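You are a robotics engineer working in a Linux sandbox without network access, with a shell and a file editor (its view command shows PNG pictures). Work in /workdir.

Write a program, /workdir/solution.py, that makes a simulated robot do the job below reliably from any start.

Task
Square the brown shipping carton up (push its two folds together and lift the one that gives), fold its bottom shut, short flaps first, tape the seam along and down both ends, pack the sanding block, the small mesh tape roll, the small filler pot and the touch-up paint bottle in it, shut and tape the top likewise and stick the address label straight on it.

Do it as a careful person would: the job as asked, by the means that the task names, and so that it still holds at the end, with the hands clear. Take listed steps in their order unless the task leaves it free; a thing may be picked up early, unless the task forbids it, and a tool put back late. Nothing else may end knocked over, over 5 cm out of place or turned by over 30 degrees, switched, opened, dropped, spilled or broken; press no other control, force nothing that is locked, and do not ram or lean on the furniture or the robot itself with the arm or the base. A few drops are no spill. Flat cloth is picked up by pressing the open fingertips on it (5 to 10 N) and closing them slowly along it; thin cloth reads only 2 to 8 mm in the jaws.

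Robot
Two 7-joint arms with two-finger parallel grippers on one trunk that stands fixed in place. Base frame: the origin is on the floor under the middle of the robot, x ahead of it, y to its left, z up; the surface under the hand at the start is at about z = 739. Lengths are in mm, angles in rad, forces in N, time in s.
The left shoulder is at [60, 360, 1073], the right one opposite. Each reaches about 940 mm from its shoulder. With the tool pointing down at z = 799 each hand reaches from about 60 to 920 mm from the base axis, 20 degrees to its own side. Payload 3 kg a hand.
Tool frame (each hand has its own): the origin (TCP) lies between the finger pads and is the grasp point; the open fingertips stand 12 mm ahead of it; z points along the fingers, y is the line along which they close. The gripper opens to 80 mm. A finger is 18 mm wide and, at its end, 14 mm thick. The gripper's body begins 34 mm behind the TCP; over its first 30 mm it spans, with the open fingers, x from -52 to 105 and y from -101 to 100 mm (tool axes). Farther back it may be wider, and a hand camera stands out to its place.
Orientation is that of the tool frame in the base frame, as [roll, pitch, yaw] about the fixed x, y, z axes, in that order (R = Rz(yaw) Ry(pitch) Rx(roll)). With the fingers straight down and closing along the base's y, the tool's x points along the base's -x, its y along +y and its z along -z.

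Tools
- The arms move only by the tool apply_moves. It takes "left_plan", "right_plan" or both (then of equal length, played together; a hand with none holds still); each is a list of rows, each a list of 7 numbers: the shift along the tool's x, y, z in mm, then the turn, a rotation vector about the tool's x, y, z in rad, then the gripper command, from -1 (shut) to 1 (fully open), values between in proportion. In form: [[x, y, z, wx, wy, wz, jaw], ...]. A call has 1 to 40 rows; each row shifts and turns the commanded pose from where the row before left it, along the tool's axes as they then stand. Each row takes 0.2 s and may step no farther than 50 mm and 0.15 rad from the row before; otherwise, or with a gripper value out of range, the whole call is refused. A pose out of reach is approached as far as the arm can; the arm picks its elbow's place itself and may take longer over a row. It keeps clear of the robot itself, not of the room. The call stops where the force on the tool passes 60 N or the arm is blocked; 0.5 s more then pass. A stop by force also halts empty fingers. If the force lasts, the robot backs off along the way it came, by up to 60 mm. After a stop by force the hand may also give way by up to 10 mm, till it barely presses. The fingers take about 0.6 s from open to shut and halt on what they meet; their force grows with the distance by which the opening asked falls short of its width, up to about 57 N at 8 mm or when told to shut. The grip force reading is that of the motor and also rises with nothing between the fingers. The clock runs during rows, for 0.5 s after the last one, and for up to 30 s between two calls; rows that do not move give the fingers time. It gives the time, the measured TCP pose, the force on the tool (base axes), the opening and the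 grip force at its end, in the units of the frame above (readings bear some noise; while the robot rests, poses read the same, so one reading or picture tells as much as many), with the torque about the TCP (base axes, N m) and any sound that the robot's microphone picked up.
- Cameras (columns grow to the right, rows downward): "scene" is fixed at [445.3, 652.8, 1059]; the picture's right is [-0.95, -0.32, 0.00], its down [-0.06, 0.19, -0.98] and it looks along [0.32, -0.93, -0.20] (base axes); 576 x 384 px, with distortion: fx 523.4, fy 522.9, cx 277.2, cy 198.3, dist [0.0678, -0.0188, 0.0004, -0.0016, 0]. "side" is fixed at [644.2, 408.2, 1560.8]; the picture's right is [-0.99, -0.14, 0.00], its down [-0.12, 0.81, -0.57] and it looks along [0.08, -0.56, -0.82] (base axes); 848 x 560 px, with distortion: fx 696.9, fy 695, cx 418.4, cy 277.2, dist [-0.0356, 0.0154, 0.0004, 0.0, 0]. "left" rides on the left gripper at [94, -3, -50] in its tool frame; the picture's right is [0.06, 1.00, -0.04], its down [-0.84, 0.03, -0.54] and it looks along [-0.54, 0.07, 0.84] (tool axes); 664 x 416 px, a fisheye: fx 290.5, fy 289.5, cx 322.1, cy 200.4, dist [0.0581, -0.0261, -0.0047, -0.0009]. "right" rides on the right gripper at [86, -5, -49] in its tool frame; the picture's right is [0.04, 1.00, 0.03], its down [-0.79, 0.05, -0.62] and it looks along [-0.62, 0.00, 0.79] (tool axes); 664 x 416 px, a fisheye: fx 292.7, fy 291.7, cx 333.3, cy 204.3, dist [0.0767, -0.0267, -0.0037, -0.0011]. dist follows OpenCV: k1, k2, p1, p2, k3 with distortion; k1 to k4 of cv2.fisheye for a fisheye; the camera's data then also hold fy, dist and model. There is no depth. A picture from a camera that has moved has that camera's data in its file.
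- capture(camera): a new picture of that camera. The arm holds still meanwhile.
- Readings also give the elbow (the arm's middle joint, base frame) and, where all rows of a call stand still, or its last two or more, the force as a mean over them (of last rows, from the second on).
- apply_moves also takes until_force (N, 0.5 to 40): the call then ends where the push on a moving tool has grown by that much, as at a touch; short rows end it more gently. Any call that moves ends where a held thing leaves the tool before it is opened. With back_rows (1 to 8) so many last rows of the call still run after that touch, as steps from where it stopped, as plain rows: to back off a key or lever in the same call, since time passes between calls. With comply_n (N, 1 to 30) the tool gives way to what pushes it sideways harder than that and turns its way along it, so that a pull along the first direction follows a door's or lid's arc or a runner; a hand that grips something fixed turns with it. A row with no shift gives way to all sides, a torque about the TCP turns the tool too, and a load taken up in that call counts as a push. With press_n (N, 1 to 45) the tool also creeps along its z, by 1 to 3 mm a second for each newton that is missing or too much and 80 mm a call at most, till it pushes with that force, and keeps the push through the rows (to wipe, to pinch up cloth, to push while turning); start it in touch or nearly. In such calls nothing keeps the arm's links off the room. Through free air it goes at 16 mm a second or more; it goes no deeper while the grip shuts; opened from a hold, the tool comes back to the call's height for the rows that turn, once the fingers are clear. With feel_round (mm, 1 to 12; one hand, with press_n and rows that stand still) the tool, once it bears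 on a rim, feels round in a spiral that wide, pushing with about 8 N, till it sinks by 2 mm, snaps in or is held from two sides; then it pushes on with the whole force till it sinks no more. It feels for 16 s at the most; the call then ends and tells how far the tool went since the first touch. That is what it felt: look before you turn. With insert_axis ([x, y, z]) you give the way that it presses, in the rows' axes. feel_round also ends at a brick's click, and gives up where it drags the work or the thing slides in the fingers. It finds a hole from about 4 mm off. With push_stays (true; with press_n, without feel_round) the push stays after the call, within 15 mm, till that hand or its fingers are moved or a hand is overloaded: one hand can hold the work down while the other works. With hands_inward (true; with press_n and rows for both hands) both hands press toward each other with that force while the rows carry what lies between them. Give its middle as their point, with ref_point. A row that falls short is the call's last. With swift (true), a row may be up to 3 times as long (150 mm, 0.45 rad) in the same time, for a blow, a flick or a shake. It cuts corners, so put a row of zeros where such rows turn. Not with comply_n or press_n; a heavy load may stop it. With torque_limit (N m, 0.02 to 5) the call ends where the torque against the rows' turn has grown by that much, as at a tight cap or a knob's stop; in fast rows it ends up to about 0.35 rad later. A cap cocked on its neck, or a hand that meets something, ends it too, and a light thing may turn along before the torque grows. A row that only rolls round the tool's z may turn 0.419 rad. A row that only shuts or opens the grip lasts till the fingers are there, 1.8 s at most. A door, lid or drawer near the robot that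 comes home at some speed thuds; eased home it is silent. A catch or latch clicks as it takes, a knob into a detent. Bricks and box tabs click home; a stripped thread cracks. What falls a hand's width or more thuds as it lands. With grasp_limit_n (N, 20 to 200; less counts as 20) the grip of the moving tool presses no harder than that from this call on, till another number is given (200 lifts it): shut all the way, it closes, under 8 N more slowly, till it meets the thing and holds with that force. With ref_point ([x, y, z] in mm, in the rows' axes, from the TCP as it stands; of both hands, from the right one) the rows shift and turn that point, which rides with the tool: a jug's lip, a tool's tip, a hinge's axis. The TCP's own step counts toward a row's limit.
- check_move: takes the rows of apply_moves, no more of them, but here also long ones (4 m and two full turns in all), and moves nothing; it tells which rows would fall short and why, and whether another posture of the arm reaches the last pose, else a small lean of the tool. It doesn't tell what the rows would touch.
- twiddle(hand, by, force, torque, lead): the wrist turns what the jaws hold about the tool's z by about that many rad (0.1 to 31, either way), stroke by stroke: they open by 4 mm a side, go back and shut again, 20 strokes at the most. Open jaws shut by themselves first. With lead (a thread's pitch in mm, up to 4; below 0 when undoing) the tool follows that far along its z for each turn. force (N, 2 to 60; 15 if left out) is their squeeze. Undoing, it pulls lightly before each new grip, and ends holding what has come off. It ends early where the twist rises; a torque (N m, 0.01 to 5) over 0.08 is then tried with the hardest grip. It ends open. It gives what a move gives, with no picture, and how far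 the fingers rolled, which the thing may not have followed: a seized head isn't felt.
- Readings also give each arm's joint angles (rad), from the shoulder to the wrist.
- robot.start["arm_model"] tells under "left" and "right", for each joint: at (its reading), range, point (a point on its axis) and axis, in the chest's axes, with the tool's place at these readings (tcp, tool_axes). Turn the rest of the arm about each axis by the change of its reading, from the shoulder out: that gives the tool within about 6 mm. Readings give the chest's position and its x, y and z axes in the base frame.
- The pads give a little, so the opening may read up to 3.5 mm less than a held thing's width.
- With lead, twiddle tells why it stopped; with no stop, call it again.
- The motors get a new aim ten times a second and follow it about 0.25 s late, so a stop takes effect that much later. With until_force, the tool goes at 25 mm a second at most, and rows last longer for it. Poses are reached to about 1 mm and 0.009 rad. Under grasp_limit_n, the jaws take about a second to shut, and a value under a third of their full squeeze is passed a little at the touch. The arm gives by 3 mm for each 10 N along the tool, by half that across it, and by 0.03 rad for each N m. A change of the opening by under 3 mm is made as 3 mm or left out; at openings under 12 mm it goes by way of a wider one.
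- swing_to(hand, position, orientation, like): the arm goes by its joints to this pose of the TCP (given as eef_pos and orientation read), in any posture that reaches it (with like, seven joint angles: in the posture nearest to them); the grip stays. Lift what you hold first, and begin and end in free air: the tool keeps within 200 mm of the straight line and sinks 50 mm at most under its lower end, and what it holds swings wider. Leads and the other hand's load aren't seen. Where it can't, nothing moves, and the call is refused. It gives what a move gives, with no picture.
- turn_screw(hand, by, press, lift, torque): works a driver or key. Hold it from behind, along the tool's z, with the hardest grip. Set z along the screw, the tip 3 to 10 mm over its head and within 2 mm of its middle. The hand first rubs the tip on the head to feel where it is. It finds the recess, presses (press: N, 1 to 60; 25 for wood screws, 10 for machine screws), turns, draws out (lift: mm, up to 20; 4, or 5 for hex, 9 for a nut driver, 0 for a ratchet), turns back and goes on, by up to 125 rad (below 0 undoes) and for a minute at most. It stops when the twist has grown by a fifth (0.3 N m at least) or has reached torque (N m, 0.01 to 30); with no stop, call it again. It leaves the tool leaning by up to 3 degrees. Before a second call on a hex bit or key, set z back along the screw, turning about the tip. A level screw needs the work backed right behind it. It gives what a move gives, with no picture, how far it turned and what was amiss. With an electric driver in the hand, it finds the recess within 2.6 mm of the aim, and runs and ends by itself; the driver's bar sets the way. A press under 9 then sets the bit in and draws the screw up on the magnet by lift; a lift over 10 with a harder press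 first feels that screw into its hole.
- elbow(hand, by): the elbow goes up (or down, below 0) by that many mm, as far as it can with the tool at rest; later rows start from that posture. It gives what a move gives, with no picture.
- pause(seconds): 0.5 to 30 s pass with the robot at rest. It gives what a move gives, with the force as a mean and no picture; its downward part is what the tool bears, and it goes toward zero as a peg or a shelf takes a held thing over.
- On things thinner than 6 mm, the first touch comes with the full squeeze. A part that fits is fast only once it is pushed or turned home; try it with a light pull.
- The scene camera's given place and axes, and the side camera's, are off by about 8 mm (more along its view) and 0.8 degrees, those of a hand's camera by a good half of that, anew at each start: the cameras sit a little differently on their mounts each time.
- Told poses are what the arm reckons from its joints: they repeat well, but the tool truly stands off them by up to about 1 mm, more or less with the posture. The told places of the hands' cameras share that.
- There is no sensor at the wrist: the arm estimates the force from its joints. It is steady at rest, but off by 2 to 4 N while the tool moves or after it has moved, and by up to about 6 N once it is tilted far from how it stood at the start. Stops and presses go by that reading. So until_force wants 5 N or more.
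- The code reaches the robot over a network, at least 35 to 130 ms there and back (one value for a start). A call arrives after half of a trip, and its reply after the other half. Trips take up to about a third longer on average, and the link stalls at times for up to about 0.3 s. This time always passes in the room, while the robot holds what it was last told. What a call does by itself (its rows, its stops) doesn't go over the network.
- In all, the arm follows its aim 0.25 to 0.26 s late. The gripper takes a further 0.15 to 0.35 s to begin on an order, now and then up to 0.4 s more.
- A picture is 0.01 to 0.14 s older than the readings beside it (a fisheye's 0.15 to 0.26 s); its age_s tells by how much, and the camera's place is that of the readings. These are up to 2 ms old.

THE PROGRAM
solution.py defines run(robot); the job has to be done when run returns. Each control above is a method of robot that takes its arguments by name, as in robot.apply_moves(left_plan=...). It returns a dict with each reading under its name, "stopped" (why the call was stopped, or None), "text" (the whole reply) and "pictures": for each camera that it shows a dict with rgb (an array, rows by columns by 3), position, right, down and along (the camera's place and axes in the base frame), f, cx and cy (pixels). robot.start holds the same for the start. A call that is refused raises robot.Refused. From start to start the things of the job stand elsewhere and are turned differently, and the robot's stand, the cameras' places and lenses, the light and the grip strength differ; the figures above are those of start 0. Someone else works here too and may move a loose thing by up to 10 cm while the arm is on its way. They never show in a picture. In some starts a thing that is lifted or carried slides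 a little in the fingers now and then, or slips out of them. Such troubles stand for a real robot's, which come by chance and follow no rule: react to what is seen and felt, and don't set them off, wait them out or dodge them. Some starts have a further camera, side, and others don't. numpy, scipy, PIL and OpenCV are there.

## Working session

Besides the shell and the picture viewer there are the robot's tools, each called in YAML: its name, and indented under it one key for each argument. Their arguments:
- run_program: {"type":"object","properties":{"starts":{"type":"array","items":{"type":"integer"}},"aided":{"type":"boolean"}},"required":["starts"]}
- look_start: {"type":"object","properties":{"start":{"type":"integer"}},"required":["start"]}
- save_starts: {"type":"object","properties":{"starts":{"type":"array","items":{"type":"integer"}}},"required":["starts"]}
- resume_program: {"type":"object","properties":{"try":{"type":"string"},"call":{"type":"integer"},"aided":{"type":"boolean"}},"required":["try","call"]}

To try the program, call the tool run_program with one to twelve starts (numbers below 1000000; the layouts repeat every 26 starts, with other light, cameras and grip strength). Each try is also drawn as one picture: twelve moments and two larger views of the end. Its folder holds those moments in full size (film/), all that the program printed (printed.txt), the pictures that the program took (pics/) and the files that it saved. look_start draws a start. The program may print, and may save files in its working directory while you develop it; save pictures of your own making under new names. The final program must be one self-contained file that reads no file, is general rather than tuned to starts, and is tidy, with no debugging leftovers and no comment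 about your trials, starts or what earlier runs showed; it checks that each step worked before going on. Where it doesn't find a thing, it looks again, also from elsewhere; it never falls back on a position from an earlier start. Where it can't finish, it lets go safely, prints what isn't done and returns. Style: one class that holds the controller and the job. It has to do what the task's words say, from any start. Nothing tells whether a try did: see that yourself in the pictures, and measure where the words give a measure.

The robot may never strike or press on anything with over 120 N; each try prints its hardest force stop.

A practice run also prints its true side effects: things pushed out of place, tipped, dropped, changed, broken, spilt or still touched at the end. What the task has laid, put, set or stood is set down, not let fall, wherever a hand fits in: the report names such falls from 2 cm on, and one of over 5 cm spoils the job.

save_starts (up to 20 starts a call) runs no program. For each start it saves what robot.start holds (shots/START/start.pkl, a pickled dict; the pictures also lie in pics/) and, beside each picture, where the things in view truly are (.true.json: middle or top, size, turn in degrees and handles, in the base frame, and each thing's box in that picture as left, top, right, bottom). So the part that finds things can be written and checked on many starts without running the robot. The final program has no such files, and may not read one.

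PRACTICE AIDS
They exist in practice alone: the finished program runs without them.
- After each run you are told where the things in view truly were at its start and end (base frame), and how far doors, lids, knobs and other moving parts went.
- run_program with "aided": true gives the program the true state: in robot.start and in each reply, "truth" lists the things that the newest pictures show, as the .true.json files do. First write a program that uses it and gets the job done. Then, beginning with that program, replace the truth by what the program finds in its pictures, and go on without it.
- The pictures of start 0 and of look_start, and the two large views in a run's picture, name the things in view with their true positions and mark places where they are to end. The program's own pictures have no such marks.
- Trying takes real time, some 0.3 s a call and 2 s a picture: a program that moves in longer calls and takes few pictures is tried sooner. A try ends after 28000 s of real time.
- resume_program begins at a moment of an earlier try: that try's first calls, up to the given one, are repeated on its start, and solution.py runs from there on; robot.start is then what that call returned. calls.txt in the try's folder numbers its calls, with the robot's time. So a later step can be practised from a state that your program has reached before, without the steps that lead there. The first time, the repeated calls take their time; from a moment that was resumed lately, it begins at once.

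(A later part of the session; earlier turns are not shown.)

```bash
cd /workdir && sed -n 420,780p dev/job.py
```

```text
        return view

    def calibrate(self, views):
        """Finds how the cameras truly sit on the hands, from marks that show in several views."""
        marks, pairs = [], []
        for view in views:
            found, looks = cv2.SIFT_create(1500, contrastThreshold=.01).detectAndCompute(cv2.cvtColor(view.picture['rgb'], cv2.COLOR_RGB2GRAY), None)
            ways = rays(view, np.array([mark.pt for mark in found]) - .25)
            marks.append((ways[ways[:, 2] > .52], looks[ways[:, 2] > .52]))
        for i, j in itertools.combinations(range(len(views)), 2):
            same = np.array([(a.queryIdx, a.trainIdx) for a, b in cv2.BFMatcher().knnMatch(marks[i][1], marks[j][1], 2) if a.distance < .75 * b.distance], int).reshape(-1, 2)
            a, b = marks[i][0][same[:, 0]], marks[j][0][same[:, 1]]
            moved = np.linalg.norm(a - b, axis=1) > .03
            pairs.append((i, j, a[moved], b[moved]))

        def misses(errors):
            self.mount = dict(zip(HANDS, errors.reshape(2, 6)))
            out = []
            for view in views:
                self.set_camera(view)
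            for i, j, a, b in pairs:
                a, b, base = a @ views[i].R.T, b @ views[j].R.T, views[j].eye - views[i].eye
                m, n = np.cross(base, a), np.cross(base, b)
                out.append(300 * (m * b).sum(1) / np.sqrt((m * m + n * n).sum(1) + 1e3))
            return np.concatenate(out)
        errors = np.zeros(12)
        for gate in (15, 5, 2, 1.2):
            near = abs(misses(errors)) < gate
            errors = least_squares(lambda e: np.r_[misses(e)[near], e / 10], errors, loss='cauchy', f_scale=gate / 4).x
        misses(errors)

    def look(self, *hands):
        """Takes pictures with these hands, which stand in free air; so their aims are set to where they truly are."""
        self.call('pause', seconds=.5)
        self.aim.update({hand: self.at(hand) for hand in hands})
        return [self.view(hand, self.call('capture', camera=hand)['pictures'][hand]) for hand in hands]

    def lookout(self, x, y, up, turn=0, pitch=0):
        return pose(ELSEWHERE[self.attempt] + [x, y, self.table + up], rot(UP, turn) @ rot([0, 1, 0], pitch) @ axes(-UP, [-1, 0, 0]))

    def bench_edges(self, numbers, eye):
        x, y, yaw = numbers
        return outline(np.linspace([0, -450, 0], [0, 450, 0], 25) @ rot(UP, -yaw) + [x, y, self.table])

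    def tray_edges(self, numbers, eye):
        x, y, yaw, *larger = (*numbers, 0, 0)[:5]
        return box(np.array([x, y, self.table + 6]), (rot(UP, yaw) * [*(TRAY + larger), 6]).T, eye)

    def label_edges(self, height, numbers, eye):
        x, y, yaw = numbers
        return box(np.array([x, y, self.table + height]), (rot(UP, yaw) * [57, 38, .05]).T, eye)

    def ground(self, x, y):
        """This spot on the bench, or in the tray."""
        in_tray = outside(np.array([x, y, 0]) - [*self.tray[:2], 0], self.tray[2], TRAY + self.tray[3:]) < 0
        return np.array([x, y, self.table + 6 * in_tray])

    def good_edges(self, name, lying, numbers, eye):
        x, y, yaw, *larger = (*numbers, 0, 0, 0)[:6]
        half = np.add(SIZES[name][::-1 if lying else 1], larger) / 2
        middle, sides = self.ground(x, y) + half[2] * UP, (rot(UP, yaw) * half).T
        if name == 'block':
            return box(middle, sides, eye, 4)
        return drum(middle, sides[0], half[2], eye) if lying else drum(middle, sides[2], half[0], eye)

    def blank_edges(self, numbers, eye):
        """The flat carton's outline and the two slots in its upper layer."""
        x, y, yaw, rise = (*numbers, 0)[:4]
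        top = [(-34, 136, 12), (202, 136, 13), (202, -136, 13), (-34, -136, 12)], [(-36, 132, 12), (-202, 132, 7), (-202, -132, 7), (-36, -132, 12)]
        lines = [leg for part in top for leg in zip(part, part[1:])] + [((u, 52 * s, 12), (u, 132 * s, 12)) for u in (-36.5, -32) for s in (-1, 1)]
        return np.concatenate([outline(np.linspace(a, b, 9)) for a, b in lines]) @ rot(UP, 90 - yaw) + [x, y, self.table + rise]

    def carton_edges(self, bent, numbers, eye):
        """The standing carton's walls, and those of its upper flaps that aren't named as bent."""
        x, y, yaw, skew = numbers
        ways = np.array([rot(UP, yaw + 90 - 90 * i + skew * (1 - i % 2))[:, 0] for i in range(4)])
        edges = []
        for i, flap in enumerate(FLAPS):
            out, half, low = (123.5, 85, 5) if i % 2 else (88.5, 120, 0)
            foot = np.array([x, y, self.table + low]) + out * ways[i] + np.outer([-half, half], ways[i - 1])
            top = foot + (self.rim - 1.6 * low + (0 if flap in bent else 85 - low)) * UP
            facing = (eye - foot[0]) @ ways[i] > 0
            for line in (top, foot, *zip(foot, top)):
                edges.append(outline(np.linspace(*line, 8)) + (0 if facing or line is top else np.nan))
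        return np.concatenate(edges)

    def gun_edges(self, numbers, eye):
        """Handle, roll, hub and roller of the lying tape gun; the numbers are the roll's place and the nose's direction."""
        middle, (x, y, z) = np.array([*numbers[:2], self.table + 29]), rot(UP, numbers[2]).T
        return np.concatenate([box(middle - 126 * x - 26 * y, [62 * x, 10 * y, 14 * z], eye), drum(middle, 25 * z, 54.5, eye),
                               ring(middle + 25 * z, 37.5 * x, 37.5 * y), drum(middle + 109 * x - 62 * y, 26 * z, 12.5, eye)])

    def handle_edges(self, numbers, eye):
        """The long edges of the held gun's handle; the numbers are the tool's y and z of its axis at x = 30 and at x = 110."""
        tool = self.at('right')
        axis = np.linspace([30, *numbers[:2]], [110, *numbers[2:]], 14)
        return np.concatenate([outline(axis + [0, side, -14.5]) for side in (-10, 10)]) @ tool[:3, :3].T + tool[:3, 3]

    def find(self, name, views, model, height, yaws, spread):
        """Searches the bench for a thing whose top is at about this height, and gives its model's numbers."""
        guess, score = sweep(views, self.table + height, model, yaws, {name if name in TINTS else 'any': (0, 33)})
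        numbers, clarity = fit(views, model, np.pad(guess, (0, len(spread) - 3)), spread)
        check(score > .04 and clarity > .42, f'the {name} was not found')
        return numbers

    def confirm(self, name, views, model, numbers, spread, least):
        """Measures a thing anew from close by, where it was seen before."""
        numbers, clarity = fit(views, model, numbers, spread)
        check(clarity > least, f'the {name} is not where it was')
        return numbers

    def find_good(self, name, views):
        """Finds a good on any face; a lying one is measured as a box, its width along its axis. Bottle and pot are white below their lids."""
        found, least = None, .42
        for white, lying in itertools.product([False, True] if name in ('bottle', 'pot') else [False], (False, True)):
            size, circular, model = SIZES[name][::-1 if lying else 1], name != 'block' and not lying, partial(self.good_edges, name, lying)
            patches = {'white': (0, 20), name: (0, 45)} if white else {name: (20, 27) if name == 'roll' and circular else (0, 20)}
            guess, score = sweep(views, self.table + 6 + size[2] / (1 + lying), model, [0] if circular else range(0, 180, 6), patches)
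            if lying:
                guess, _ = best_fit(views, model, [[*guess[:2], yaw] for yaw in range(0, 180, 20)], [24, 24, 14])
            numbers, clarity = fit(views, model, [*guess, 0, 0, 0], [10, 10, 8, 8, 10, 8])
            if score > (.02 if white else .04) and clarity > least:
                width, length, height = size + numbers[3:] + [1.5, 1.5, 2 * (name == 'block')]
                found, least = Thing(model=model, numbers=numbers, place=self.ground(*numbers[:2]) + height * UP, yaw=numbers[2],
                                     width=width, length=width if circular else length, height=height), 1.2 * clarity
        check(found, f'the {name} was not found')
        return found

    def find_gun(self, views):
        return self.find('tape gun', views, self.gun_edges, 50, range(-180, 180, 4), [10, 10, 5])

    def survey(self):
        views = []
        for left, right in (((520, 250, 280), (520, -450, 280)), ((640, 60, 240, -60), (660, -500, 220, -50)),
                            ((680, 180, 200, 50), (640, -360, 240, 60)), ((600, 60, 270, 0, 22), (640, -330, 270, 0, 22))):
            self.go(self.lookout(*left), self.lookout(*right), jaw={'left': 80, 'right': 80})
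            views += self.look(*HANDS)
        self.calibrate(views)
        *centre, yaw, rise = self.find('flat carton', views, self.blank_edges, 11, range(-70, 71, 2), [14, 14, 3, 16])
        self.table += rise
        self.place(centre, yaw)
        x, y, yaw = self.find("bench's edge", views, self.bench_edges, 0, np.arange(-20, 20.1, .5), [8, 1, 1])
        self.edge, self.inward = np.array([x, y, 0]), rot(UP, yaw)[:, 0]
        self.tray = self.find('tray', views[::2], self.tray_edges, 10, range(0, 180, 3), [14, 14, 3, 14, 16])
        self.goods = {name: self.find_good(name, views[::2]) for name in SIZES}
        self.gun = self.gun_home = self.find_gun(views[1::2])

    def locate(self, bent, *hands):
        """Measures where the standing carton is, with these flaps bent; a free left hand looks again from elsewhere if need be."""
        model, views, lookout = partial(self.carton_edges, bent), [], self.aim['left']
        guesses = [[*self.spot(right, away, 0)[:2], self.yaw + turn, -3 if self.rim == UPSIDE_DOWN else 2]
                   for turn, right, away in itertools.product((0, -20, 20), (0, -55, 55), (0, -55, 55))]
        for shift in ELSEWHERE[:3 if 'left' in hands else 1]:
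            if shift.any():
                self.go(left=shifted(lookout, shift))
            views += self.look(*hands)
            numbers, clarity = fit(views, model, best_fit(views, model, guesses, [36, 36, 12, 1.5], .65)[0], [8, 8, 3, 1])
            if clarity > .38:
                self.place(numbers, numbers[2])
                return views
        check(False, "the carton doesn't show as it should stand")

    # ---- the carton's frame

    def place(self, centre, yaw):
        self.centre, self.yaw = np.array([centre[0], centre[1], self.table]), yaw
        self.v = np.array([cos(yaw), sin(yaw), 0])
        self.u = np.cross(self.v, UP)

    def spot(self, right, away, up):
        return self.centre + right * self.u + away * self.v + up * UP

    def across(self, lean=0, pitch=0):
        """Fingers down, closing across the carton; lean moves the wrist right, pitch toward the robot."""
        return rot(self.v, lean) @ rot(self.u, pitch) @ axes(-UP, -self.v)

    def along(self, side, lean=0, pitch=0):
        """Fingers down, closing along the carton, the camera and the lean toward that side."""
        return rot(self.v, side * lean) @ rot(self.u, pitch) @ axes(-UP, side * self.u)

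    def aside(self, side):
        """Where a hand waits, with the carton in view."""
        return pose(max(self.site, self.centre, key=lambda p: -side * p[1]) + [-120, -side * 240 + 30, self.rim + 170], axes(-UP, [-1, 0, 0]))

    def ready(self):
        self.both(self.aside, jaw={'left': 80, 'right': 80})
        for hand in HANDS:
            self.unwind(hand, self.aim[hand])

    # ---- squaring up

    def erect(self):
        self.insist(self.take_folds)
        self.square()
        self.brace()
        self.steer()

    def choose_site(self):
        """A place that both arms reach well, within the flat carton's own outline or well clear of the goods."""
        turn = abs(self.yaw - WORK_YAW)
        room = 190 - 89 * cos(turn) - 124 * sin(turn)
        spots = np.array([self.spot(a, b, 0) for a in np.arange(-200, room, 4) for b in range(-150, 1, 5)])
        stretch = np.linalg.norm((spots - self.shoulder['left'])[:, :2], axis=1)
        gaps = {name: outside(g.place - spots, WORK_YAW, [130, 89]) for name, g in self.goods.items()}
        crowded = np.maximum(np.minimum((self.centre - spots) @ self.u - room, 125 - np.min(list(gaps.values()), axis=0)), 110 - gaps['block'])
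        cost = (5 * np.maximum(88 - (spots - self.edge) @ self.inward, 0) + 5 * np.maximum(crowded, 0) + np.maximum(2 * (stretch - 758), .5 * (758 - stretch))
                + .5 * abs(645 - spots[:, 0]) + 3 * np.maximum(606 - spots[:, 0], 0) + .1 * np.linalg.norm(spots - self.centre, axis=1))
        self.site = spots[cost.argmin()]

    def plan_room(self):
        """Chooses where along the left fold to take hold, and how far to slide the flat carton for both hands to get at it."""
        right, away, hook = np.meshgrid(np.arange(-40, 61, 5), np.arange(-100, 21, 5), np.arange(-40, 41, 5))

        def crowding(discs, us, vs, margin):
            total = 0
            for place, r in discs:
                a, b = (place - self.centre) @ self.u - right, (place - self.centre) @ self.v - away
                total = total + np.maximum(margin + r - np.hypot(a - np.clip(a, *us), b - np.clip(b, *vs)), 0)
            return total
        middle = self.spot(right[..., None], away[..., None], 0)
        finger = middle - 221 * self.u + (hook[..., None] + 8) * self.v
        wrist = finger + 21 * self.u - 80 * self.v
        tall = [(g.place, g.width / 2) for name, g in self.goods.items() if name != 'block']
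        gun = [(x, -26, 12) for x in range(-177, -60, 20)] + [(0, 0, 54), (63, -40, 25), (107, -60, 13), (95, -35, 8)]
        gun = [([*self.gun[:2], 0] + rot(UP, self.gun[2]) @ [x, y, 0], r) for x, y, r in gun]
        cost = (crowding(tall, (-280, -200), (hook - 45, hook + 15), 8) + crowding(gun, (0, 205), (-136, 136), 8)
                + crowding(gun, (200, 232), (hook / 3 - 42, hook / 3 + 42), 8)
                + np.maximum(20 - outside(finger - [*self.tray[:2], 0], self.tray[2], TRAY + self.tray[3:]), 0)
                + np.maximum(np.linalg.norm((wrist - self.shoulder['left'])[..., :2], axis=-1) - 765, 0)
                + 2 * np.maximum(85 - (middle - self.edge) @ self.inward, 0) + .5 * np.maximum(-.4 * away - right, 0)
                + .05 * np.hypot(right, away) + .3 * np.maximum(away, 0) + 3 * (np.hypot(right, away) > 0) + .02 * abs(hook + 15))
        right, away, self.hook = (float(a.flat[cost.argmin()]) for a in (right, away, hook))
        return right, away

    def slide(self, right, away, height):
        """Drags the carton over the bench, the right fingertips pressed down to this height on it."""
        def finger(aside, up):
            return pose(self.spot(aside, 0, height + up), self.across(), (0, 0, 12))
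        self.go(left=pose(self.spot(min(right, 0) - 300, -130, 280), self.across()))
        self.go(right=[finger(0, 100), finger(0, 20)], jaw={'right': 80})
        self.go(right=finger(0, 0), speed=50)
        self.bear('right', 14)
        self.go(right=[shifted(self.aim['right'], right * self.u + away * self.v + up * UP) for up in (0, 25)], speed=50)
        self.go(right=finger(100, 190))
        self.place(self.spot(right, away, 0), self.yaw)

    def lifter(self, right, up, lean):
        """The left hand with the inner edge of its left fingertip there."""
        return pose(self.spot(right, self.hook, up), self.across(-lean, 20), (8, 40, 12))

    def stop(self, right, up, lean):
        """The right hand with the left edges of both fingertips there."""
        return pose(self.spot(right, self.hook / 3, up), self.along(1, lean), (-9, 0, 12))

    def take_folds(self):
        """Finds everything, and feels for the bench beside the flat carton's two folds."""
        self.survey()
        self.choose_site()
        for _ in range(2):
            right, away = self.plan_room()
            if right or away:
                self.slide(right, away, 8)
                self.survey()
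        self.go([self.lifter(-205, up, 7) for up in (120, 80)], [self.stop(217, up, -18) for up in (120, 80)], jaw={'right': 50})
        self.confirm('flat carton', self.look(*HANDS), self.blank_edges, [*self.centre[:2], self.yaw], [6, 6, 1.5], .42)
        check(not self.go(self.lifter(-212, 9, 7), self.stop(215, 7, -18), until_force=9), 'something is in the way beside the folds')
        levels = self.touch('left', self.lifter(-212, 2, 7)), self.touch('right', self.stop(215, 0, -18))
        check(np.ptp(levels) < 5, 'a finger came down on something other than the bench')
        self.table = self.site[2] = self.table + np.mean(levels)
        self.place(self.centre, self.yaw)

    def square(self):
        """Pushes the folds together and lifts the left one, till the carton lies as a square tube under the left hand."""
        def arc(t, press=0):
            foot = np.interp(t, [15, 25, 40, 65], [205, 150, 85, 10])
            squeeze = np.interp(t, [13, 25, 45], [8, 4, 3])
            lean = np.interp(t, [15, 35, 45, 68, 82, 90], [-18, -6, 3, 22, 24, 37])
            climb = max(0, 117 * sin(lean) - 55 * cos(lean) - 3)
            heel = max(0, 43 * cos(lean) - 52 * sin(lean) - (43 * sin(lean) + 52 * cos(lean)) * cos(t) / sin(t))
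            return (self.lifter(foot - 170 - (240 - squeeze) * cos(t), 4 + (240 - squeeze) * sin(t) - press, np.interp(t, [13, 40, 55, 73], [7, 20, 20, 5])),
                    self.stop(foot + 4 * sin(t) - (squeeze + climb) * cos(t) + heel + 2 * (lean < -10), 4.5 + 18 * max(0, sin(lean)) + climb, lean))
        self.go(self.lifter(-212, 2.5, 7), self.stop(215, 2.5, -18), speed=60)
        for squeeze, lift in ((4, 0), (5, 10), (7, 55), (10, 55), (12, 55)):
            self.go(self.lifter(squeeze - 205, 2.5 + lift, 7), self.stop(208 - squeeze, 2.5, -18), speed=40)
        self.go(*map(list, zip(*[arc(t) for t in range(15, 71, 5)], arc(74), arc(74, 4))), speed=80)
        self.go(*map(list, zip(*[arc(t, 4) for t in (78, 82, 86, 90)])), speed=80)
        self.bear('left', 18)
        self.place(self.spot(-73, 0, 0), self.yaw)

    def brace(self):
        """Creases the upper short flap of the bottom into the tube, where it keeps the tube from falling flat again."""
        def presser(right, up):
            return pose(self.spot(right, 0, up), self.along(1, 40), (9, 0, 12))

        def folder(t, off=0):
            return pose(self.spot(0, -46 - 50 * cos(t) - (2 + off) * sin(t), 246 - 50 * sin(t) + (2 + off) * cos(t)), self.along(-1, 0, 40), (0, -40, 12))
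        self.go(right=[shifted(self.aim['right'], 15 * self.u), presser(125, 275), presser(61, 275)], jaw={'right': 70})
        self.go(right=[presser(61, 247), presser(62, 239)], speed=60)
        self.bear('right', 19)
        ways_out = 6 * UP, 27 * UP - 15 * self.u, 52 * UP - 60 * self.v - 40 * self.u
        self.go(left=[shifted(self.aim['left'], by) for by in ways_out] + [shifted(folder(0, 40), -60 * self.u), folder(0, 20)])
        self.go(left=[folder(t) for t in range(0, 101, 10)], speed=80)
        self.go(left=[folder(t, 10) for t in range(100, 19, -20)] + [folder(0, 40), self.aside(-1)])
        self.go(right=[presser(37, 245), presser(37, 280), presser(170, 280)], speed=150)

    def steer(self):
        """Pinches the lying tube's right flap and slides the tube to the site."""
        def pinch(up):
            return pose(self.spot(65, -108, 234 + up), self.across(-5))
        self.go(right=[pinch(70), pinch(0)], jaw={'right': 80})
        self.go(jaw={'right': 0}, wait=3)
        check(self.gap('right') > 1, "the carton didn't stay open")
        self.place(self.site + 18 * self.u, WORK_YAW)
        self.go(right=pinch(0), speed=80, turn=.4)
        self.go(jaw={'right': 60}, wait=2)
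        self.go(right=pinch(70))
        self.place(self.site, WORK_YAW)

    # ---- turning

    def tip(self, depth, height, grip, roll, slant, site):
        """Takes the carton between both hands, gives it a quarter turn with its near side going up, and sets it down at the site."""
        def clamp(side, out, turned, lift=0):
            middle = self.spot(0, 0, (height * cos(turned) + depth * sin(turned)) / 2 + lift)
            R = rot(self.u, -turned - roll) @ axes(self.v * sin(slant) - side * self.u * cos(slant), -self.v)
            return pose(middle + rot(self.u, -turned) @ (side * (89 + out) * self.u + grip[0] * self.v + grip[1] * UP), R, (9, 0, 12))
        self.both(lambda s: [clamp(s, 70, 90 - roll, 120), clamp(s, 60, 0, 45), clamp(s, 40, 0)], jaw={'left': 0, 'right': 80})
        self.both(lambda s: clamp(s, -8, 0), speed=60)
        check((self.force('right') - self.force('left')) @ self.u > 8, "the hands don't feel the carton between them")
        self.both(lambda s: clamp(s, -8, 0, 25))
        self.place(site, WORK_YAW)
        self.both(lambda s: [clamp(s, -8, t, 25) for t in range(0, 91, 15)])
        self.both(lambda s: [clamp(s, -8, 90, -2), clamp(s, 25, 90)], speed=60)
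        self.both(lambda s: [clamp(s, 60, 90, 30), clamp(s, 70, 90 - roll, 170)])

    def stand(self):
        """Stands the tube on its top flaps, far enough out for the right arm to get the tape gun behind it."""
        self.tip(271, 248, (-9, 57), 0, 13, self.site + max(645 - self.site[0], 0) * self.v)

    def turn_over(self):
        self.ready()
        self.locate(FLAPS, *HANDS)
        self.tip(248, 188, (-52, 58), 60, 4, self.site)
        self.tip(188, 248, (-22, 51), 0, 14, self.site)
        self.rim = UPRIGHT

    # ---- folding

    def fold(self):
        self.fold_short()
        self.fold_long()

    def fold_short(self):
        """Folds both short flaps in, and leaves the right hand holding them down."""
        def point(end, right, r, t, off):
            return self.spot(right, end * (122 - r * sin(t) + (2 + off) * cos(t)), self.rim - 4.5 + r * cos(t) + (2 + off) * sin(t))

        def near(t, off=0):
            r, edge = (77, 54) if t < 60 else (63, 40)
            return pose(point(-1, -30, r, t, off), rot(UP, -15) @ self.along(-1, 5, 30), (0, edge, 12))
```

```bash
cd /workdir && sed -n 780,1140p dev/job.py
```

```text
        def far(t, off=0):
            return pose(point(1, 45, 78, t, off), self.along(1, 3, np.interp(t, [30, 80], [12, 0])), (0, -40, 12))

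        def pin(t, off=0):
            return pose(point(1, 45, 55, t, off), self.along(1, 5), (0, 12, 12))
        self.ready()
        if self.rim == UPSIDE_DOWN:
            self.locate(['far'], *HANDS)
            self.go(right=[shifted(pin(45, 15), 70 * UP), pin(45, 15)], jaw={'right': 0})
            self.go(right=[pin(t) for t in range(50, 91, 10)] + [pin(90, -5)], speed=80)
            self.locate(['far'], 'left')
            self.go(left=[shifted(near(0, 50), 60 * UP - 60 * self.u), near(0, 30)])
            self.go(left=[near(t) for t in range(0, 91, 10)] + [near(90, -2)], speed=80)
            self.go(right=[pin(60, 5), shifted(pin(45, 15), 25 * UP)])
            self.go(right=shifted(far(35), 20 * UP), jaw={'right': 80}, wait=2)
        else:
            self.locate([], *HANDS)
            self.go([shifted(near(0, 50), 60 * UP - 60 * self.u), near(0, 20)], [shifted(far(0, 20), 50 * UP), far(0, 20)])
            self.go([near(t) for t in range(0, 41, 10)], [far(t) for t in range(0, 41, 10)], speed=80)
            self.go(left=[near(t) for t in range(50, 91, 10)] + [near(90, -2)], speed=80)
        self.go(right=[far(t) for t in range(40, 91, 10)] + [far(90, -2)], speed=80)
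        self.go(left=[shifted(near(90, 10), -8 * self.v), shifted(near(90, 30), -70 * self.v),
                      pose(self.spot(-70, -160, self.rim + 125), self.along(-1, 25, 15)), self.aside(-1)])
        self.locate(['far', 'near'], 'left')

    def fold_long(self):
        """Creases both long flaps down over the short ones; they spring half open again, but keep the short ones in."""
        def folder(side, t, off):
            r, edge = (79, -9) if t < 60 else (61, 9)
            point = self.spot(side * (87 - r * sin(t) + (2 + off) * cos(t)), 0, self.rim + r * cos(t) + (2 + off) * sin(t))
            return pose(point, self.along(side, 35 - 5 * side), (edge, 0, 12))
        self.go(left=[shifted(folder(-1, 0, 60), 40 * UP - 40 * self.v), folder(-1, 0, 30)])
        self.go(left=[folder(-1, t, -3) for t in range(0, 91, 10)] + [folder(-1, 90, -6)], speed=80)
        self.go(right=[shifted(self.aim['right'], 110 * UP), shifted(folder(1, 0, 40), 60 * UP), folder(1, 0, 25)])
        self.go(right=[folder(1, t, -3) for t in range(0, 91, 10)], speed=80)
        check(max(self.give(hand)[2] for hand in HANDS) < 15, "the long flaps don't go down")
        self.both(lambda s: [folder(s, t, 3) for t in (80, 60, 40, 20)] + [shifted(folder(s, 0, 40), 80 * UP)])

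    # ---- taping

    def seal(self):
        check(self.roller is None, 'the tape gun could not be laid back')
        self.ready()
        self.fetch_gun()
        self.shut()
        self.tape()
        self.return_gun()
        self.inspect_tape()

    def over_gun(self, up, steep=0):
        """The right hand this far above its grip on the lying gun, with the gun's nose turned down by so many degrees."""
        nose, side, _ = rot(UP, self.gun[2]).T
        return pose([*self.gun[:2], self.table + 29 + up] - 70 * nose - 26 * side, rot(side, steep) @ axes(-UP, -nose))

    def gun_pose(self, away, up, steep, right=0):
        """The right hand with the gun's roller there, this far above the rim, and its nose so many degrees down."""
        return pose(self.spot(right, away, self.rim + up), rot(self.u, -steep) @ axes(-self.u, -self.v), self.roller)

    def gun_way(self):
        """How the gun comes off the bench: with its nose down, its weight doesn't twist it in the fingers."""
        lift = [self.over_gun(up, steep) for up, steep in ((5, 0), (26, 7), (70, 20), (170, 30))]
        back = unit([*(self.shoulder['right'][:2] - self.gun[:2]), 0])
        return [shifted(T, max(self.stretch(T, 'right') - 700, 0) * back) for T in lift] + [pose(self.spot(310, 60, 260), self.across(0, -30))]

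    def check_seat(self):
        """Sees that the front and the back of the gun's handle lie as deep in the hand as they were gripped."""
        numbers, _ = best_fit(self.look('right'), self.handle_edges, [[0, z, 0, z] for z in (0, 12, 24)], [5, 9, 6, 12])
        check(abs(numbers[1::2]).max() < 6, 'the tape gun has moved in the fingers')

    def fetch_gun(self):
        self.go(right=[pose(self.spot(220, -100, 330), self.across(25)), shifted(self.over_gun(180), ELSEWHERE[self.attempt])], jaw={'right': 80})
        views = self.look('right')
        if self.attempt:
            for x, y in ((640, -380), (760, -240)):
                self.go(right=self.lookout(x, y, 320))
                views += self.look('right')
        self.gun = self.find_gun(views)
        self.go(right=[self.over_gun(self.aim['right'][2, 3] - self.table - 40), self.over_gun(70)])
        self.confirm('tape gun', self.look('right'), self.gun_edges, self.gun, [6, 6, 3], .3)
        self.go(right=self.over_gun(48), jaw={'right': 40}, wait=2)
        check(not self.go(right=self.over_gun(0), until_force=10), "something is in the way of the tape gun's handle")
        self.go(jaw={'right': 0}, wait=3, grasp_limit_n=200)
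        check(15 < self.gap('right') < 28, "the fingers missed the tape gun's handle")
        self.roller = ROLLER
        self.go(right=self.gun_way(), speed=120, turn=.45)
        self.gun = self.gun_home
        self.check_seat()
        self.go(right=self.gun_pose(120, 280 - self.rim, 45, 220), speed=120, turn=.45)

    def return_gun(self):
        self.go(right=self.gun_way()[:0:-1], speed=130, turn=.5)
        self.roller = None
        self.go(right=[self.over_gun(5), self.over_gun(0)], until_force=15)
        self.go(jaw={'right': 40}, wait=3)
        self.go(right=self.over_gun(250))

    def shut(self):
        """Presses both long flaps down with the left fingers, which close as the flaps' edges come together."""
        def presser(up):
            return pose(self.spot(0, 10, self.rim + up), rot(UP, -35) @ self.across(0, 22), (9, 0, 12))
        self.go(left=self.aside(-1), jaw={'left': 80})
        self.locate(FLAPS, 'left')
        self.go(left=[pose(self.spot(-170, -60, self.rim + 150), self.across(-25)), presser(110), presser(70)])
        for up, jaw in ((50, 80), (42, 69), (34, 58), (23, 48), (-6, 42)):
            self.go(left=presser(up), jaw={'left': jaw}, speed=30)
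        check(self.give('left')[2] < 14, "the flaps don't shut")
        self.check_seat()
        self.locate(FLAPS, 'right')

    def roll_on(self, way, inward, speed):
        """Runs the gun's roller along the way, and again more firmly if no tape is heard to come off the roll."""
        for deeper in (0, 4, 8):
            if deeper:
                self.go(right=[shifted(T, -22 * inward) for T in way[::-1]], speed=80)
            self.heard = []
            self.go(right=[shifted(T, deeper * inward) for T in way], speed=speed)
            if 'rip' in self.heard:
                return
        check(False, "the tape doesn't stick")

    def tape(self):
        """Tapes up the far end, along the seam and down the near end, and tilts the gun's blade through the tape."""
        def steady(up):
            return pose(self.spot(-62, 0, self.rim + up), self.along(-1, 38), (9, 0, 12))

        def drift():
            return (self.at('right') - self.aim['right'])[:3] @ [*self.roller, 1]
        gun = self.gun_pose
        self.go(right=[gun(130, 70, 50, 150), gun(156, 10, 68, 40), gun(150, -46, 84)])
        self.aim['right'] = shifted(self.aim['right'], drift())
        self.roll_on([gun(124, -46, 84), gun(124, -5, 84)], -self.v, 20)
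        self.roll_on([gun(125, 4, 84), gun(123, 15, 84), gun(116, 15, 84), gun(111, 9.5, 83), gun(80, 9.5, 80)], -UP, 30)
        self.roller = self.roller - [self.give('right')[2] - 4, 0, 0]
        self.go(left=[shifted(self.aim['left'], 30 * UP), shifted(steady(40), -20 * self.u)])
        self.go(left=[steady(20), steady(-6)], jaw={'left': 80}, speed=40)
        self.go(right=[gun(75, 10, 79), gun(30, 10, 70), gun(-70, 9, 42)], speed=70)
        self.aim['right'] = shifted(self.aim['right'], drift() @ self.v * self.v)
        corner = [gun(-122 - 22 * sin(t), 1 + 8 * cos(t), 38 - t / 3) for t in (0, 30, 60, 90)]
        self.go(right=corner + [gun(-136, -7, 7), gun(-125, -10, 7)], speed=50)
        self.roll_on([gun(-125, -10, 7), gun(-125, -41, 7)], self.v, 40)
        for steep in range(49, 62, 3):
            if 'snap' not in self.heard:
                self.go(right=[gun(-124, -41, t) for t in range(14 if steep == 49 else steep, steep + 1, 7)], speed=120)
        self.go(right=shifted(self.aim['right'], -33 * self.v), speed=80)
        self.go([steady(30), shifted(steady(120), -150 * self.u)], [gun(-150, 40, 55, 100), gun(0, 100, 20, 250)])
        self.go(left=self.aside(-1))
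        check('snap' in self.heard, "the tape wasn't cut")

    def inspect_tape(self):
        """Looks for the tape down the near end, along the seam and down the far end."""
        lookout = pose(self.spot(70, 150, self.rim + 100), rot(self.u, 20) @ rot(UP, 60) @ self.along(1))
        self.go(right=[pose(self.spot(220, 0, self.rim + 130), self.along(1)), lookout], jaw={'right': 80})
        near, far = self.locate(FLAPS, *HANDS)[-2:]
        self.go(right=pose(self.spot(200, 0, self.rim + 150), self.along(1)))
        tints = [self.tape_tint(view, end, -down) for view, end in ((near, -124), (far, 124)) for down in (14, 30)]
        tints += [max(self.tape_tint(view, away, 2) for view in (near, far)) for away in range(-110, 111, 20)]
        check(min(tints) > .08, 'some of the tape is missing')

    def tape_tint(self, view, away, up):
        """How much less blue than the card beside it the tape's track shows at this place."""
        strips = [self.spot(np.arange(right, right + 20, 2)[:, None], away, self.rim + up) for right in (-60, -10, 40)]
        left, track, right = sample(view.tone, pixels(view, strips))[..., 2].mean(1)
        return (left + right) / 2 - track

    # ---- packing

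    def clearance(self, T, jaw, things):
        """How far the hand at this pose keeps from these upright things."""
        parts = [(x, s * (jaw / 2 + y), z) for x in (-10, 0, 10) for s in (-1, 1) for y, z in ((0, 12), (14, 12), (21, -6), (26, -20))]
        parts += [(s * x, y, z) for s in (-1, 1) for y in range(-100, 101, 20) for x, z in ((21, -34), (32, -55), (32, -100))]
        parts += [(x, y, z) for x in (-52, 75, 108) for y in (-16, 16) for z in (-43, -85)]
        parts += [(50 * cos(t), 50 * sin(t), z) for t in range(0, 360, 30) for z in (-130, -170)]
        points = np.array(parts) @ T[:3, :3].T + T[:3, 3]
        least = 99
        for thing in things:
            radius = thing.width / 2 * (thing.width == thing.length)
            beside = outside(points - thing.place, thing.yaw, [thing.width / 2 - radius, thing.length / 2 - radius]) - radius
            least = min(least, np.maximum(beside, (points - thing.place)[:, 2]).min())
        return least

    def carton(self, right, away, height):
        return Thing(place=self.spot(right, away, height), width=248, length=178, yaw=self.yaw)

    def drag(self, right):
        """Slides the open carton to the right by its right flap."""
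        def pinch(up):
            return pose(self.spot(87, 0, self.rim + 60 + up), self.across())
        self.go(right=[pinch(90), pinch(0)], speed=120)
        self.go(jaw={'right': 0}, wait=3)
        check(self.gap('right') > 1, "the fingers missed the carton's flap")
        self.place(self.spot(right, 0, 0), self.yaw)
        self.go(right=pinch(0), speed=50)
        self.go(jaw={'right': 80}, wait=3)
        self.go(right=[pinch(90), self.aside(1)])
        self.locate([], 'right')

    def plan_grip(self, name):
        """The most upright grip on this good that is within reach and clear of other things, its lean, and how far the carton has to give way."""
        thing = self.goods[name]
        others = [g for g in self.goods.values() if g is not thing]
        turns = np.arange(-100, 151, 10) if thing.width == thing.length else (thing.yaw - self.yaw) % 180 - np.array([0, 180])
        choices = sorted((abs(tilt) + .5 * abs(lean - 6) + .05 * abs(turn - 45) + shift / 4, turn, lean, tilt, shift)
                         for turn in turns if -110 < turn < 160 for lean in range(-12, 25, 6) for tilt in range(-18, 19, 3) for shift in (0, 60, 120))
        best = [np.inf]
        for cost, turn, lean, tilt, shift in choices:
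            depth = min(3 if name == 'roll' else 7, thing.height - 15 - 48 * sin(abs(tilt)) - 9 * sin(abs(lean)))
            grip = pose(thing.place - depth * UP, rot(UP, turn) @ self.along(-1, lean, tilt))
            cost += 5 * max(0, self.stretch(grip) - 708)
            if cost < best[0] and self.clearance(grip, 80, [self.carton(shift, 0, 190)]) > 8:
                cost += 5 * max(0, 10 - self.clearance(grip, thing.width + 14, others))
                best = min(best, (cost, grip, lean, shift), key=lambda choice: choice[0])
        check(best[1:], f'the hand has no room beside the {name}')
        return best[1:]

    def pick(self, name):
        """Takes a good off the tray or the bench; gives how far it hangs below the grip, and the hand's lean that holds it upright."""
        views, places = [], [(self.tray, 45), (self.tray, -45), (self.spot(-150, 60, 0), -45), (self.spot(-200, -60, 0), 0)]
        for (x, y, *_), turn in places[:4 if self.attempt else 2]:
            self.go(left=self.lookout(x - 70 * cos(turn), y - 70 * sin(turn), 270, turn), jaw={'left': 80})
            views += self.look('left')
        self.goods = {other: self.find_good(other, views) for other in self.goods}
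        thing, (grip, lean, shift) = self.goods[name], self.plan_grip(name)
        if shift:
            self.drag(shift)
        above = shifted(grip, (self.table + 270 - grip[2, 3]) * UP - 20 * unit((grip[:3, 3] - self.shoulder['left']) * [1, 1, 0]))
        self.go(left=above)
        check(not self.go(left=shifted(grip, 50 * UP), until_force=15), f'something is in the way above the {name}')
        numbers = self.confirm(name, self.look('left'), thing.model, thing.numbers, [6, 6, 4, 2, 2, 2], .5 if self.attempt < 2 else .15)
        grip = shifted(grip, [*(numbers - thing.numbers)[:2], 0])
        self.go(left=shifted(grip, 35 * UP), jaw={'left': min(thing.width + 14, 80)}, wait=1)
        check(not self.go(left=grip, until_force=10), f'something is in the way beside the {name}')
        self.go(jaw={'left': 0}, wait=2, grasp_limit_n=20)
        check(thing.width / 2 < self.gap('left') < thing.width + 9, f'the fingers missed the {name}')
        self.go(left=shifted(grip, 70 * UP), speed=100)
        self.locate([], 'right')
        if (self.centre - self.site) @ self.u > 35:
            self.go(left=above)
            self.drag((self.site - self.centre) @ self.u)
        self.go(left=[above, pose(self.spot(-88, 0, 280), self.across())])
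        self.unwind('left', pose(self.spot(-170, -80, 330), self.across()))
        check(self.gap('left') > thing.width / 2, f'the {name} slipped out of the fingers')
        return grip[2, 3] - thing.place[2] + thing.height, lean

    def stow(self, name, side, away, tilt):
        """Sets a good down in the carton, the hand's camera toward that side; the block goes on top of the pot."""
        def inside(up, share=1):
            return pose(self.spot(-side * (27 + 1.1 * lean * share), away * share, up), self.along(side, lean * share, tilt * share))
        if name in self.packed:
            return
        self.ready()
        self.locate([], *HANDS)
        hang, lean = self.pick(name)
        lean = np.clip(lean, 6, 6 if name == 'block' else 9)
        low = hang + 4 + (self.packed['pot'].height if name == 'block' else -.5 * min(tilt, 0))
        while tilt < -10 and self.stretch(inside(low)) > 710:
            tilt, away = tilt + 1, away + 1
        self.packed[name] = self.goods.pop(name)
        self.go(left=[inside(260, 0), inside(135, 0), inside(115), inside(low + 22)], speed=120)
        self.go(left=inside(min(low - 6, 50)), speed=15, until_force=6)
        self.go(jaw={'left': 80 if name == 'bottle' else self.packed[name].width + 8}, wait=2)
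        self.go(left=[inside(115), inside(135, 0), inside(270, 0)], speed=150)
        self.go(left=pose(self.spot(-100, 0, 290), self.across()))

    def pack(self):
        for berth in (('roll', -1, -34, -20), ('bottle', -1, 21, 7), ('pot', 1, -3, 0), ('block', 1, -3, 0)):
            self.insist(self.stow, *berth)

    # ---- labelling

    def label(self):
        if not self.labelled():
            self.take_label()
            self.lay_label()
            check(self.labelled(), "the label didn't reach the carton")
        self.press_label()
        wanted = [*self.spot(44, 2, 0)[:2], self.yaw]
        off = self.confirm('label', self.look('right'), partial(self.label_edges, self.rim + 2), wanted, [25, 25, 12], .9) - wanted
        print(f'The label sits {np.hypot(*off[:2]):.0f} mm from the middle of the flap, turned by {abs(off[2]):.1f} degrees.')

    def labelled(self):
        self.ready()
        return shows_paper(self.locate(FLAPS, *HANDS)[-1], self.spot(44, 15, self.rim))

    def take_label(self):
        """Pinches the end that overhangs the feeder; first slides the carton away if the hand has no room for that."""
        def taker(back, up):
            return pose(middle - (32 + back) * way + up * UP, axes(way - UP, np.cross(way, UP)), (0, 0, 12))
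        views, model = [], partial(self.label_edges, FEEDER)
        for y in (-260, -420):
            self.go(right=self.lookout(750, y, 270, 0, -17))
            views += self.look('right')
        x, y, yaw = self.find('label', views, model, FEEDER, range(-60, 61, 4), [10, 10, 5])
        self.go(right=self.lookout(x - 70 * cos(yaw), y - 70 * sin(yaw), FEEDER + 100, yaw, -17))
        views = self.look('right')
        x, y, yaw = self.confirm('label', views, model, [x, y, yaw], [10, 10, 5], .9)
        middle, way = np.array([x, y, self.table + FEEDER]), rot(UP, yaw)[:, 0]
        check(shows_paper(views[0], middle), 'there is no label on the feeder')
        for shift in range(0, 161, 10):
            right, away = -shift, -min(shift / 2, (self.centre - self.edge) @ self.inward - 65)
            if self.clearance(taker(22, 0), 30, [self.carton(right, away, self.rim + 2)]) > 8:
                break
        if shift:
            self.slide(right, away, self.rim - 1)
            self.ready()
            self.locate(FLAPS, *HANDS)
        self.go(right=[taker(40, 170), taker(24, 25)], jaw={'right': 30})
        self.confirm('label', self.look('right'), model, [x, y, yaw], [8, 8, 3], .5)
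        self.go(right=[taker(24, -3), taker(0, -3), taker(-2, 14)], speed=60)
        self.go(jaw={'right': 0}, wait=3)
        check(self.gap('right') < 3, 'the fingers hold more than the label')
        self.go(right=[taker(5, 35), taker(25, 150)], speed=100)

    def lay_label(self):
        """Lays the label on the right flap, far end first, and lets go while the left hand holds that end."""
        def layer(away, up, lean=0):
            return pose(self.spot(44 + lean, away + 8, self.rim + up), self.along(1, lean, 40), (0, 0, 12))

        def holder(up):
            return pose(self.spot(19, 46, self.rim + up), rot(UP, -33) @ self.along(-1, 25, 16), (9, 0, 12))
        self.go(right=layer(-3, 130))
        self.go(shifted(holder(60), -110 * self.u), layer(-3, 90), jaw={'left': 0})
        self.go(right=[layer(-4, 82), layer(-27, 52), layer(-37, 24)], speed=40)
        self.go(left=[holder(35), holder(-1)], speed=80)
        self.bear('left', 12)
        self.go(jaw={'right': 14}, wait=3)
        self.go(right=[layer(-54, 33, 5), layer(-74, 38, 14), layer(-88, 60, 24)], speed=40)
        self.go([holder(30), shifted(holder(90), -130 * self.u)], [layer(-88, 70, 24), layer(-60, 160, 24)])

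    def press_label(self):
        def presser(away, up):
            return pose(self.spot(44, away + 8, self.rim + up), self.across(), (0, 0, 12))
        self.go(right=presser(34, 40), jaw={'right': 30})
        self.go(right=[presser(away, up) for away in (34, -4, -42) for up in (14, -2, -2, 14)], speed=60)
        self.go(right=presser(-50, 110), jaw={'right': 80})


def run(robot):
    Packer(robot).work()
```

resume_program:
  try: "088_start24"
  call: 241
  aided: true

```text
start 24: the program ran to its end; ended at 1024 s after 576 calls; force stops 0; side effects: none; picture: runs/089_start24/film.png
truly, at the start (base frame, mm): brown shipping carton middle [699.0, 90.0, 739.0], turned -80.0 degrees; sanding block middle [580.0, 487.0, 755.0], turned 1.0 degrees; brown shipping carton inside top [655.0, 82.0, 826.0], turned -80.0 degrees; small mesh tape roll middle [683.0, 489.0, 766.0], turned 54.0 degrees; small filler pot middle [616.0, 309.0, 770.0], turned 131.0 degrees; touch-up paint bottle middle [713.0, 340.0, 774.0], turned -151.0 degrees; address label middle [904.0, -85.0, 812.0], turned -82.0 degrees; brown shipping carton back bottom flap middle [636.0, -94.0, 749.0], turned to 0.0 degrees (shut 90.0, open 0.0); brown shipping carton right bottom flap middle [646.0, -128.0, 742.0], turned to -0.0 degrees (shut 90.0, open 0.0); touch-up goods board middle [647.0, 422.0, 743.0], turned -165.0 degrees; brown shipping carton front bottom flap middle [607.0, 73.0, 739.0], turned to 0.0 degrees (shut 90.0, open 0.0); brown shipping carton left bottom flap middle [605.0, 109.0, 746.0], turned to 0.0 degrees (shut 90.0, open 0.0); brown shipping carton back wall middle [729.0, -78.0, 749.0], turned to 178.0 degrees (shut 90.0, open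 0.0); brown shipping carton right wall middle [735.0, -112.0, 742.0], turned to 2.0 degrees (shut 90.0, open 0.0); brown shipping carton left wall middle [693.0, 124.0, 746.0], turned to 2.0 degrees (shut 90.0, open 0.0); brown shipping carton back top flap middle [821.0, -61.0, 749.0], turned to 0.0 degrees (shut 90.0, open 0.0)
truly, at the end (base frame, mm): brown shipping carton middle [655.0, 19.0, 789.0], turned -11.0 degrees; sanding block middle [646.0, -29.0, 808.0], turned 170.0 degrees; brown shipping carton inside top [639.0, -66.0, 745.0], turned -11.0 degrees; small mesh tape roll middle [580.0, -88.0, 767.0], turned 53.0 degrees; small filler pot middle [644.0, -28.0, 768.0], turned -43.0 degrees; touch-up paint bottle middle [658.0, -101.0, 774.0], turned -145.0 degrees; address label middle [904.0, -85.0, 812.0], turned -82.0 degrees; brown shipping carton back top flap middle [637.0, -110.0, 840.0], turned to 90.2 degrees (shut 90.0, open 0.0); brown shipping carton back wall middle [628.0, -153.0, 789.0], turned to 92.3 degrees (shut 90.0, open 0.0); brown shipping carton right top flap middle [719.0, -83.0, 836.0], turned to 90.0 degrees (shut 90.0, open 0.0); brown shipping carton left top flap middle [565.0, -50.0, 836.0], turned to 90.0 degrees (shut 90.0, open 0.0); red tape gun middle [755.0, -316.0, 766.0], turned 53.0 degrees; brown shipping carton front top flap middle [647.0, -23.0, 840.0], turned to 90.3 degrees (shut 90.0, open 0.0); brown shipping carton back bottom flap middle [637.0, -110.0, 739.0], turned to 90.0 degrees (shut 90.0, open 0.0); brown shipping carton left wall middle [522.0, -44.0, 789.0], turned to 87.7 degrees (shut 90.0, open 0.0); brown shipping carton right wall middle [761.0, -90.0, 789.0], turned to 87.7 degrees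 (shut 90.0, open 0.0)
truly, parts that move: brown shipping carton back bottom flap turns from 90 (shut) to 0 (open) degrees: 0 at the start, 0 to 90.3 on the way, 90 at the end; brown shipping carton right bottom flap turns from 90 (shut) to 0 (open) degrees: -0 at the start, -0 to 93 on the way, 89.7 at the end; brown shipping carton front bottom flap turns from 90 (shut) to 0 (open) degrees: 0 at the start, -3.8 to 90.3 on the way, 90 at the end; brown shipping carton left bottom flap turns from 90 (shut) to 0 (open) degrees: 0 at the start, 0 to 94.6 on the way, 89.7 at the end; brown shipping carton back wall turns from 90 (shut) to 0 (open) degrees: 178 at the start, 89.5 to 178 on the way, 92.3 at the end; brown shipping carton right wall turns from 90 (shut) to 0 (open) degrees: 2 at the start, 2 to 89.7 on the way, 87.7 at the end; brown shipping carton left wall turns from 90 (shut) to 0 (open) degrees: 2 at the start, 2 to 90.5 on the way, 87.7 at the end; brown shipping carton back top flap turns from 90 (shut) to 0 (open) degrees: 0 at the start, -0.5 to 90.3 on the way, 90.2 at the end
drop roll 12 14
Trying again: test drop.
drop bottle 9 10
Trying again: test drop.
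drop pot 10 11
Trying again: test drop.
Trying again: stopped in row 4 (left hand): the held thing left the tool; the commanded pose is now the measured one.
drop block 13 14
Trying again: test drop.
```

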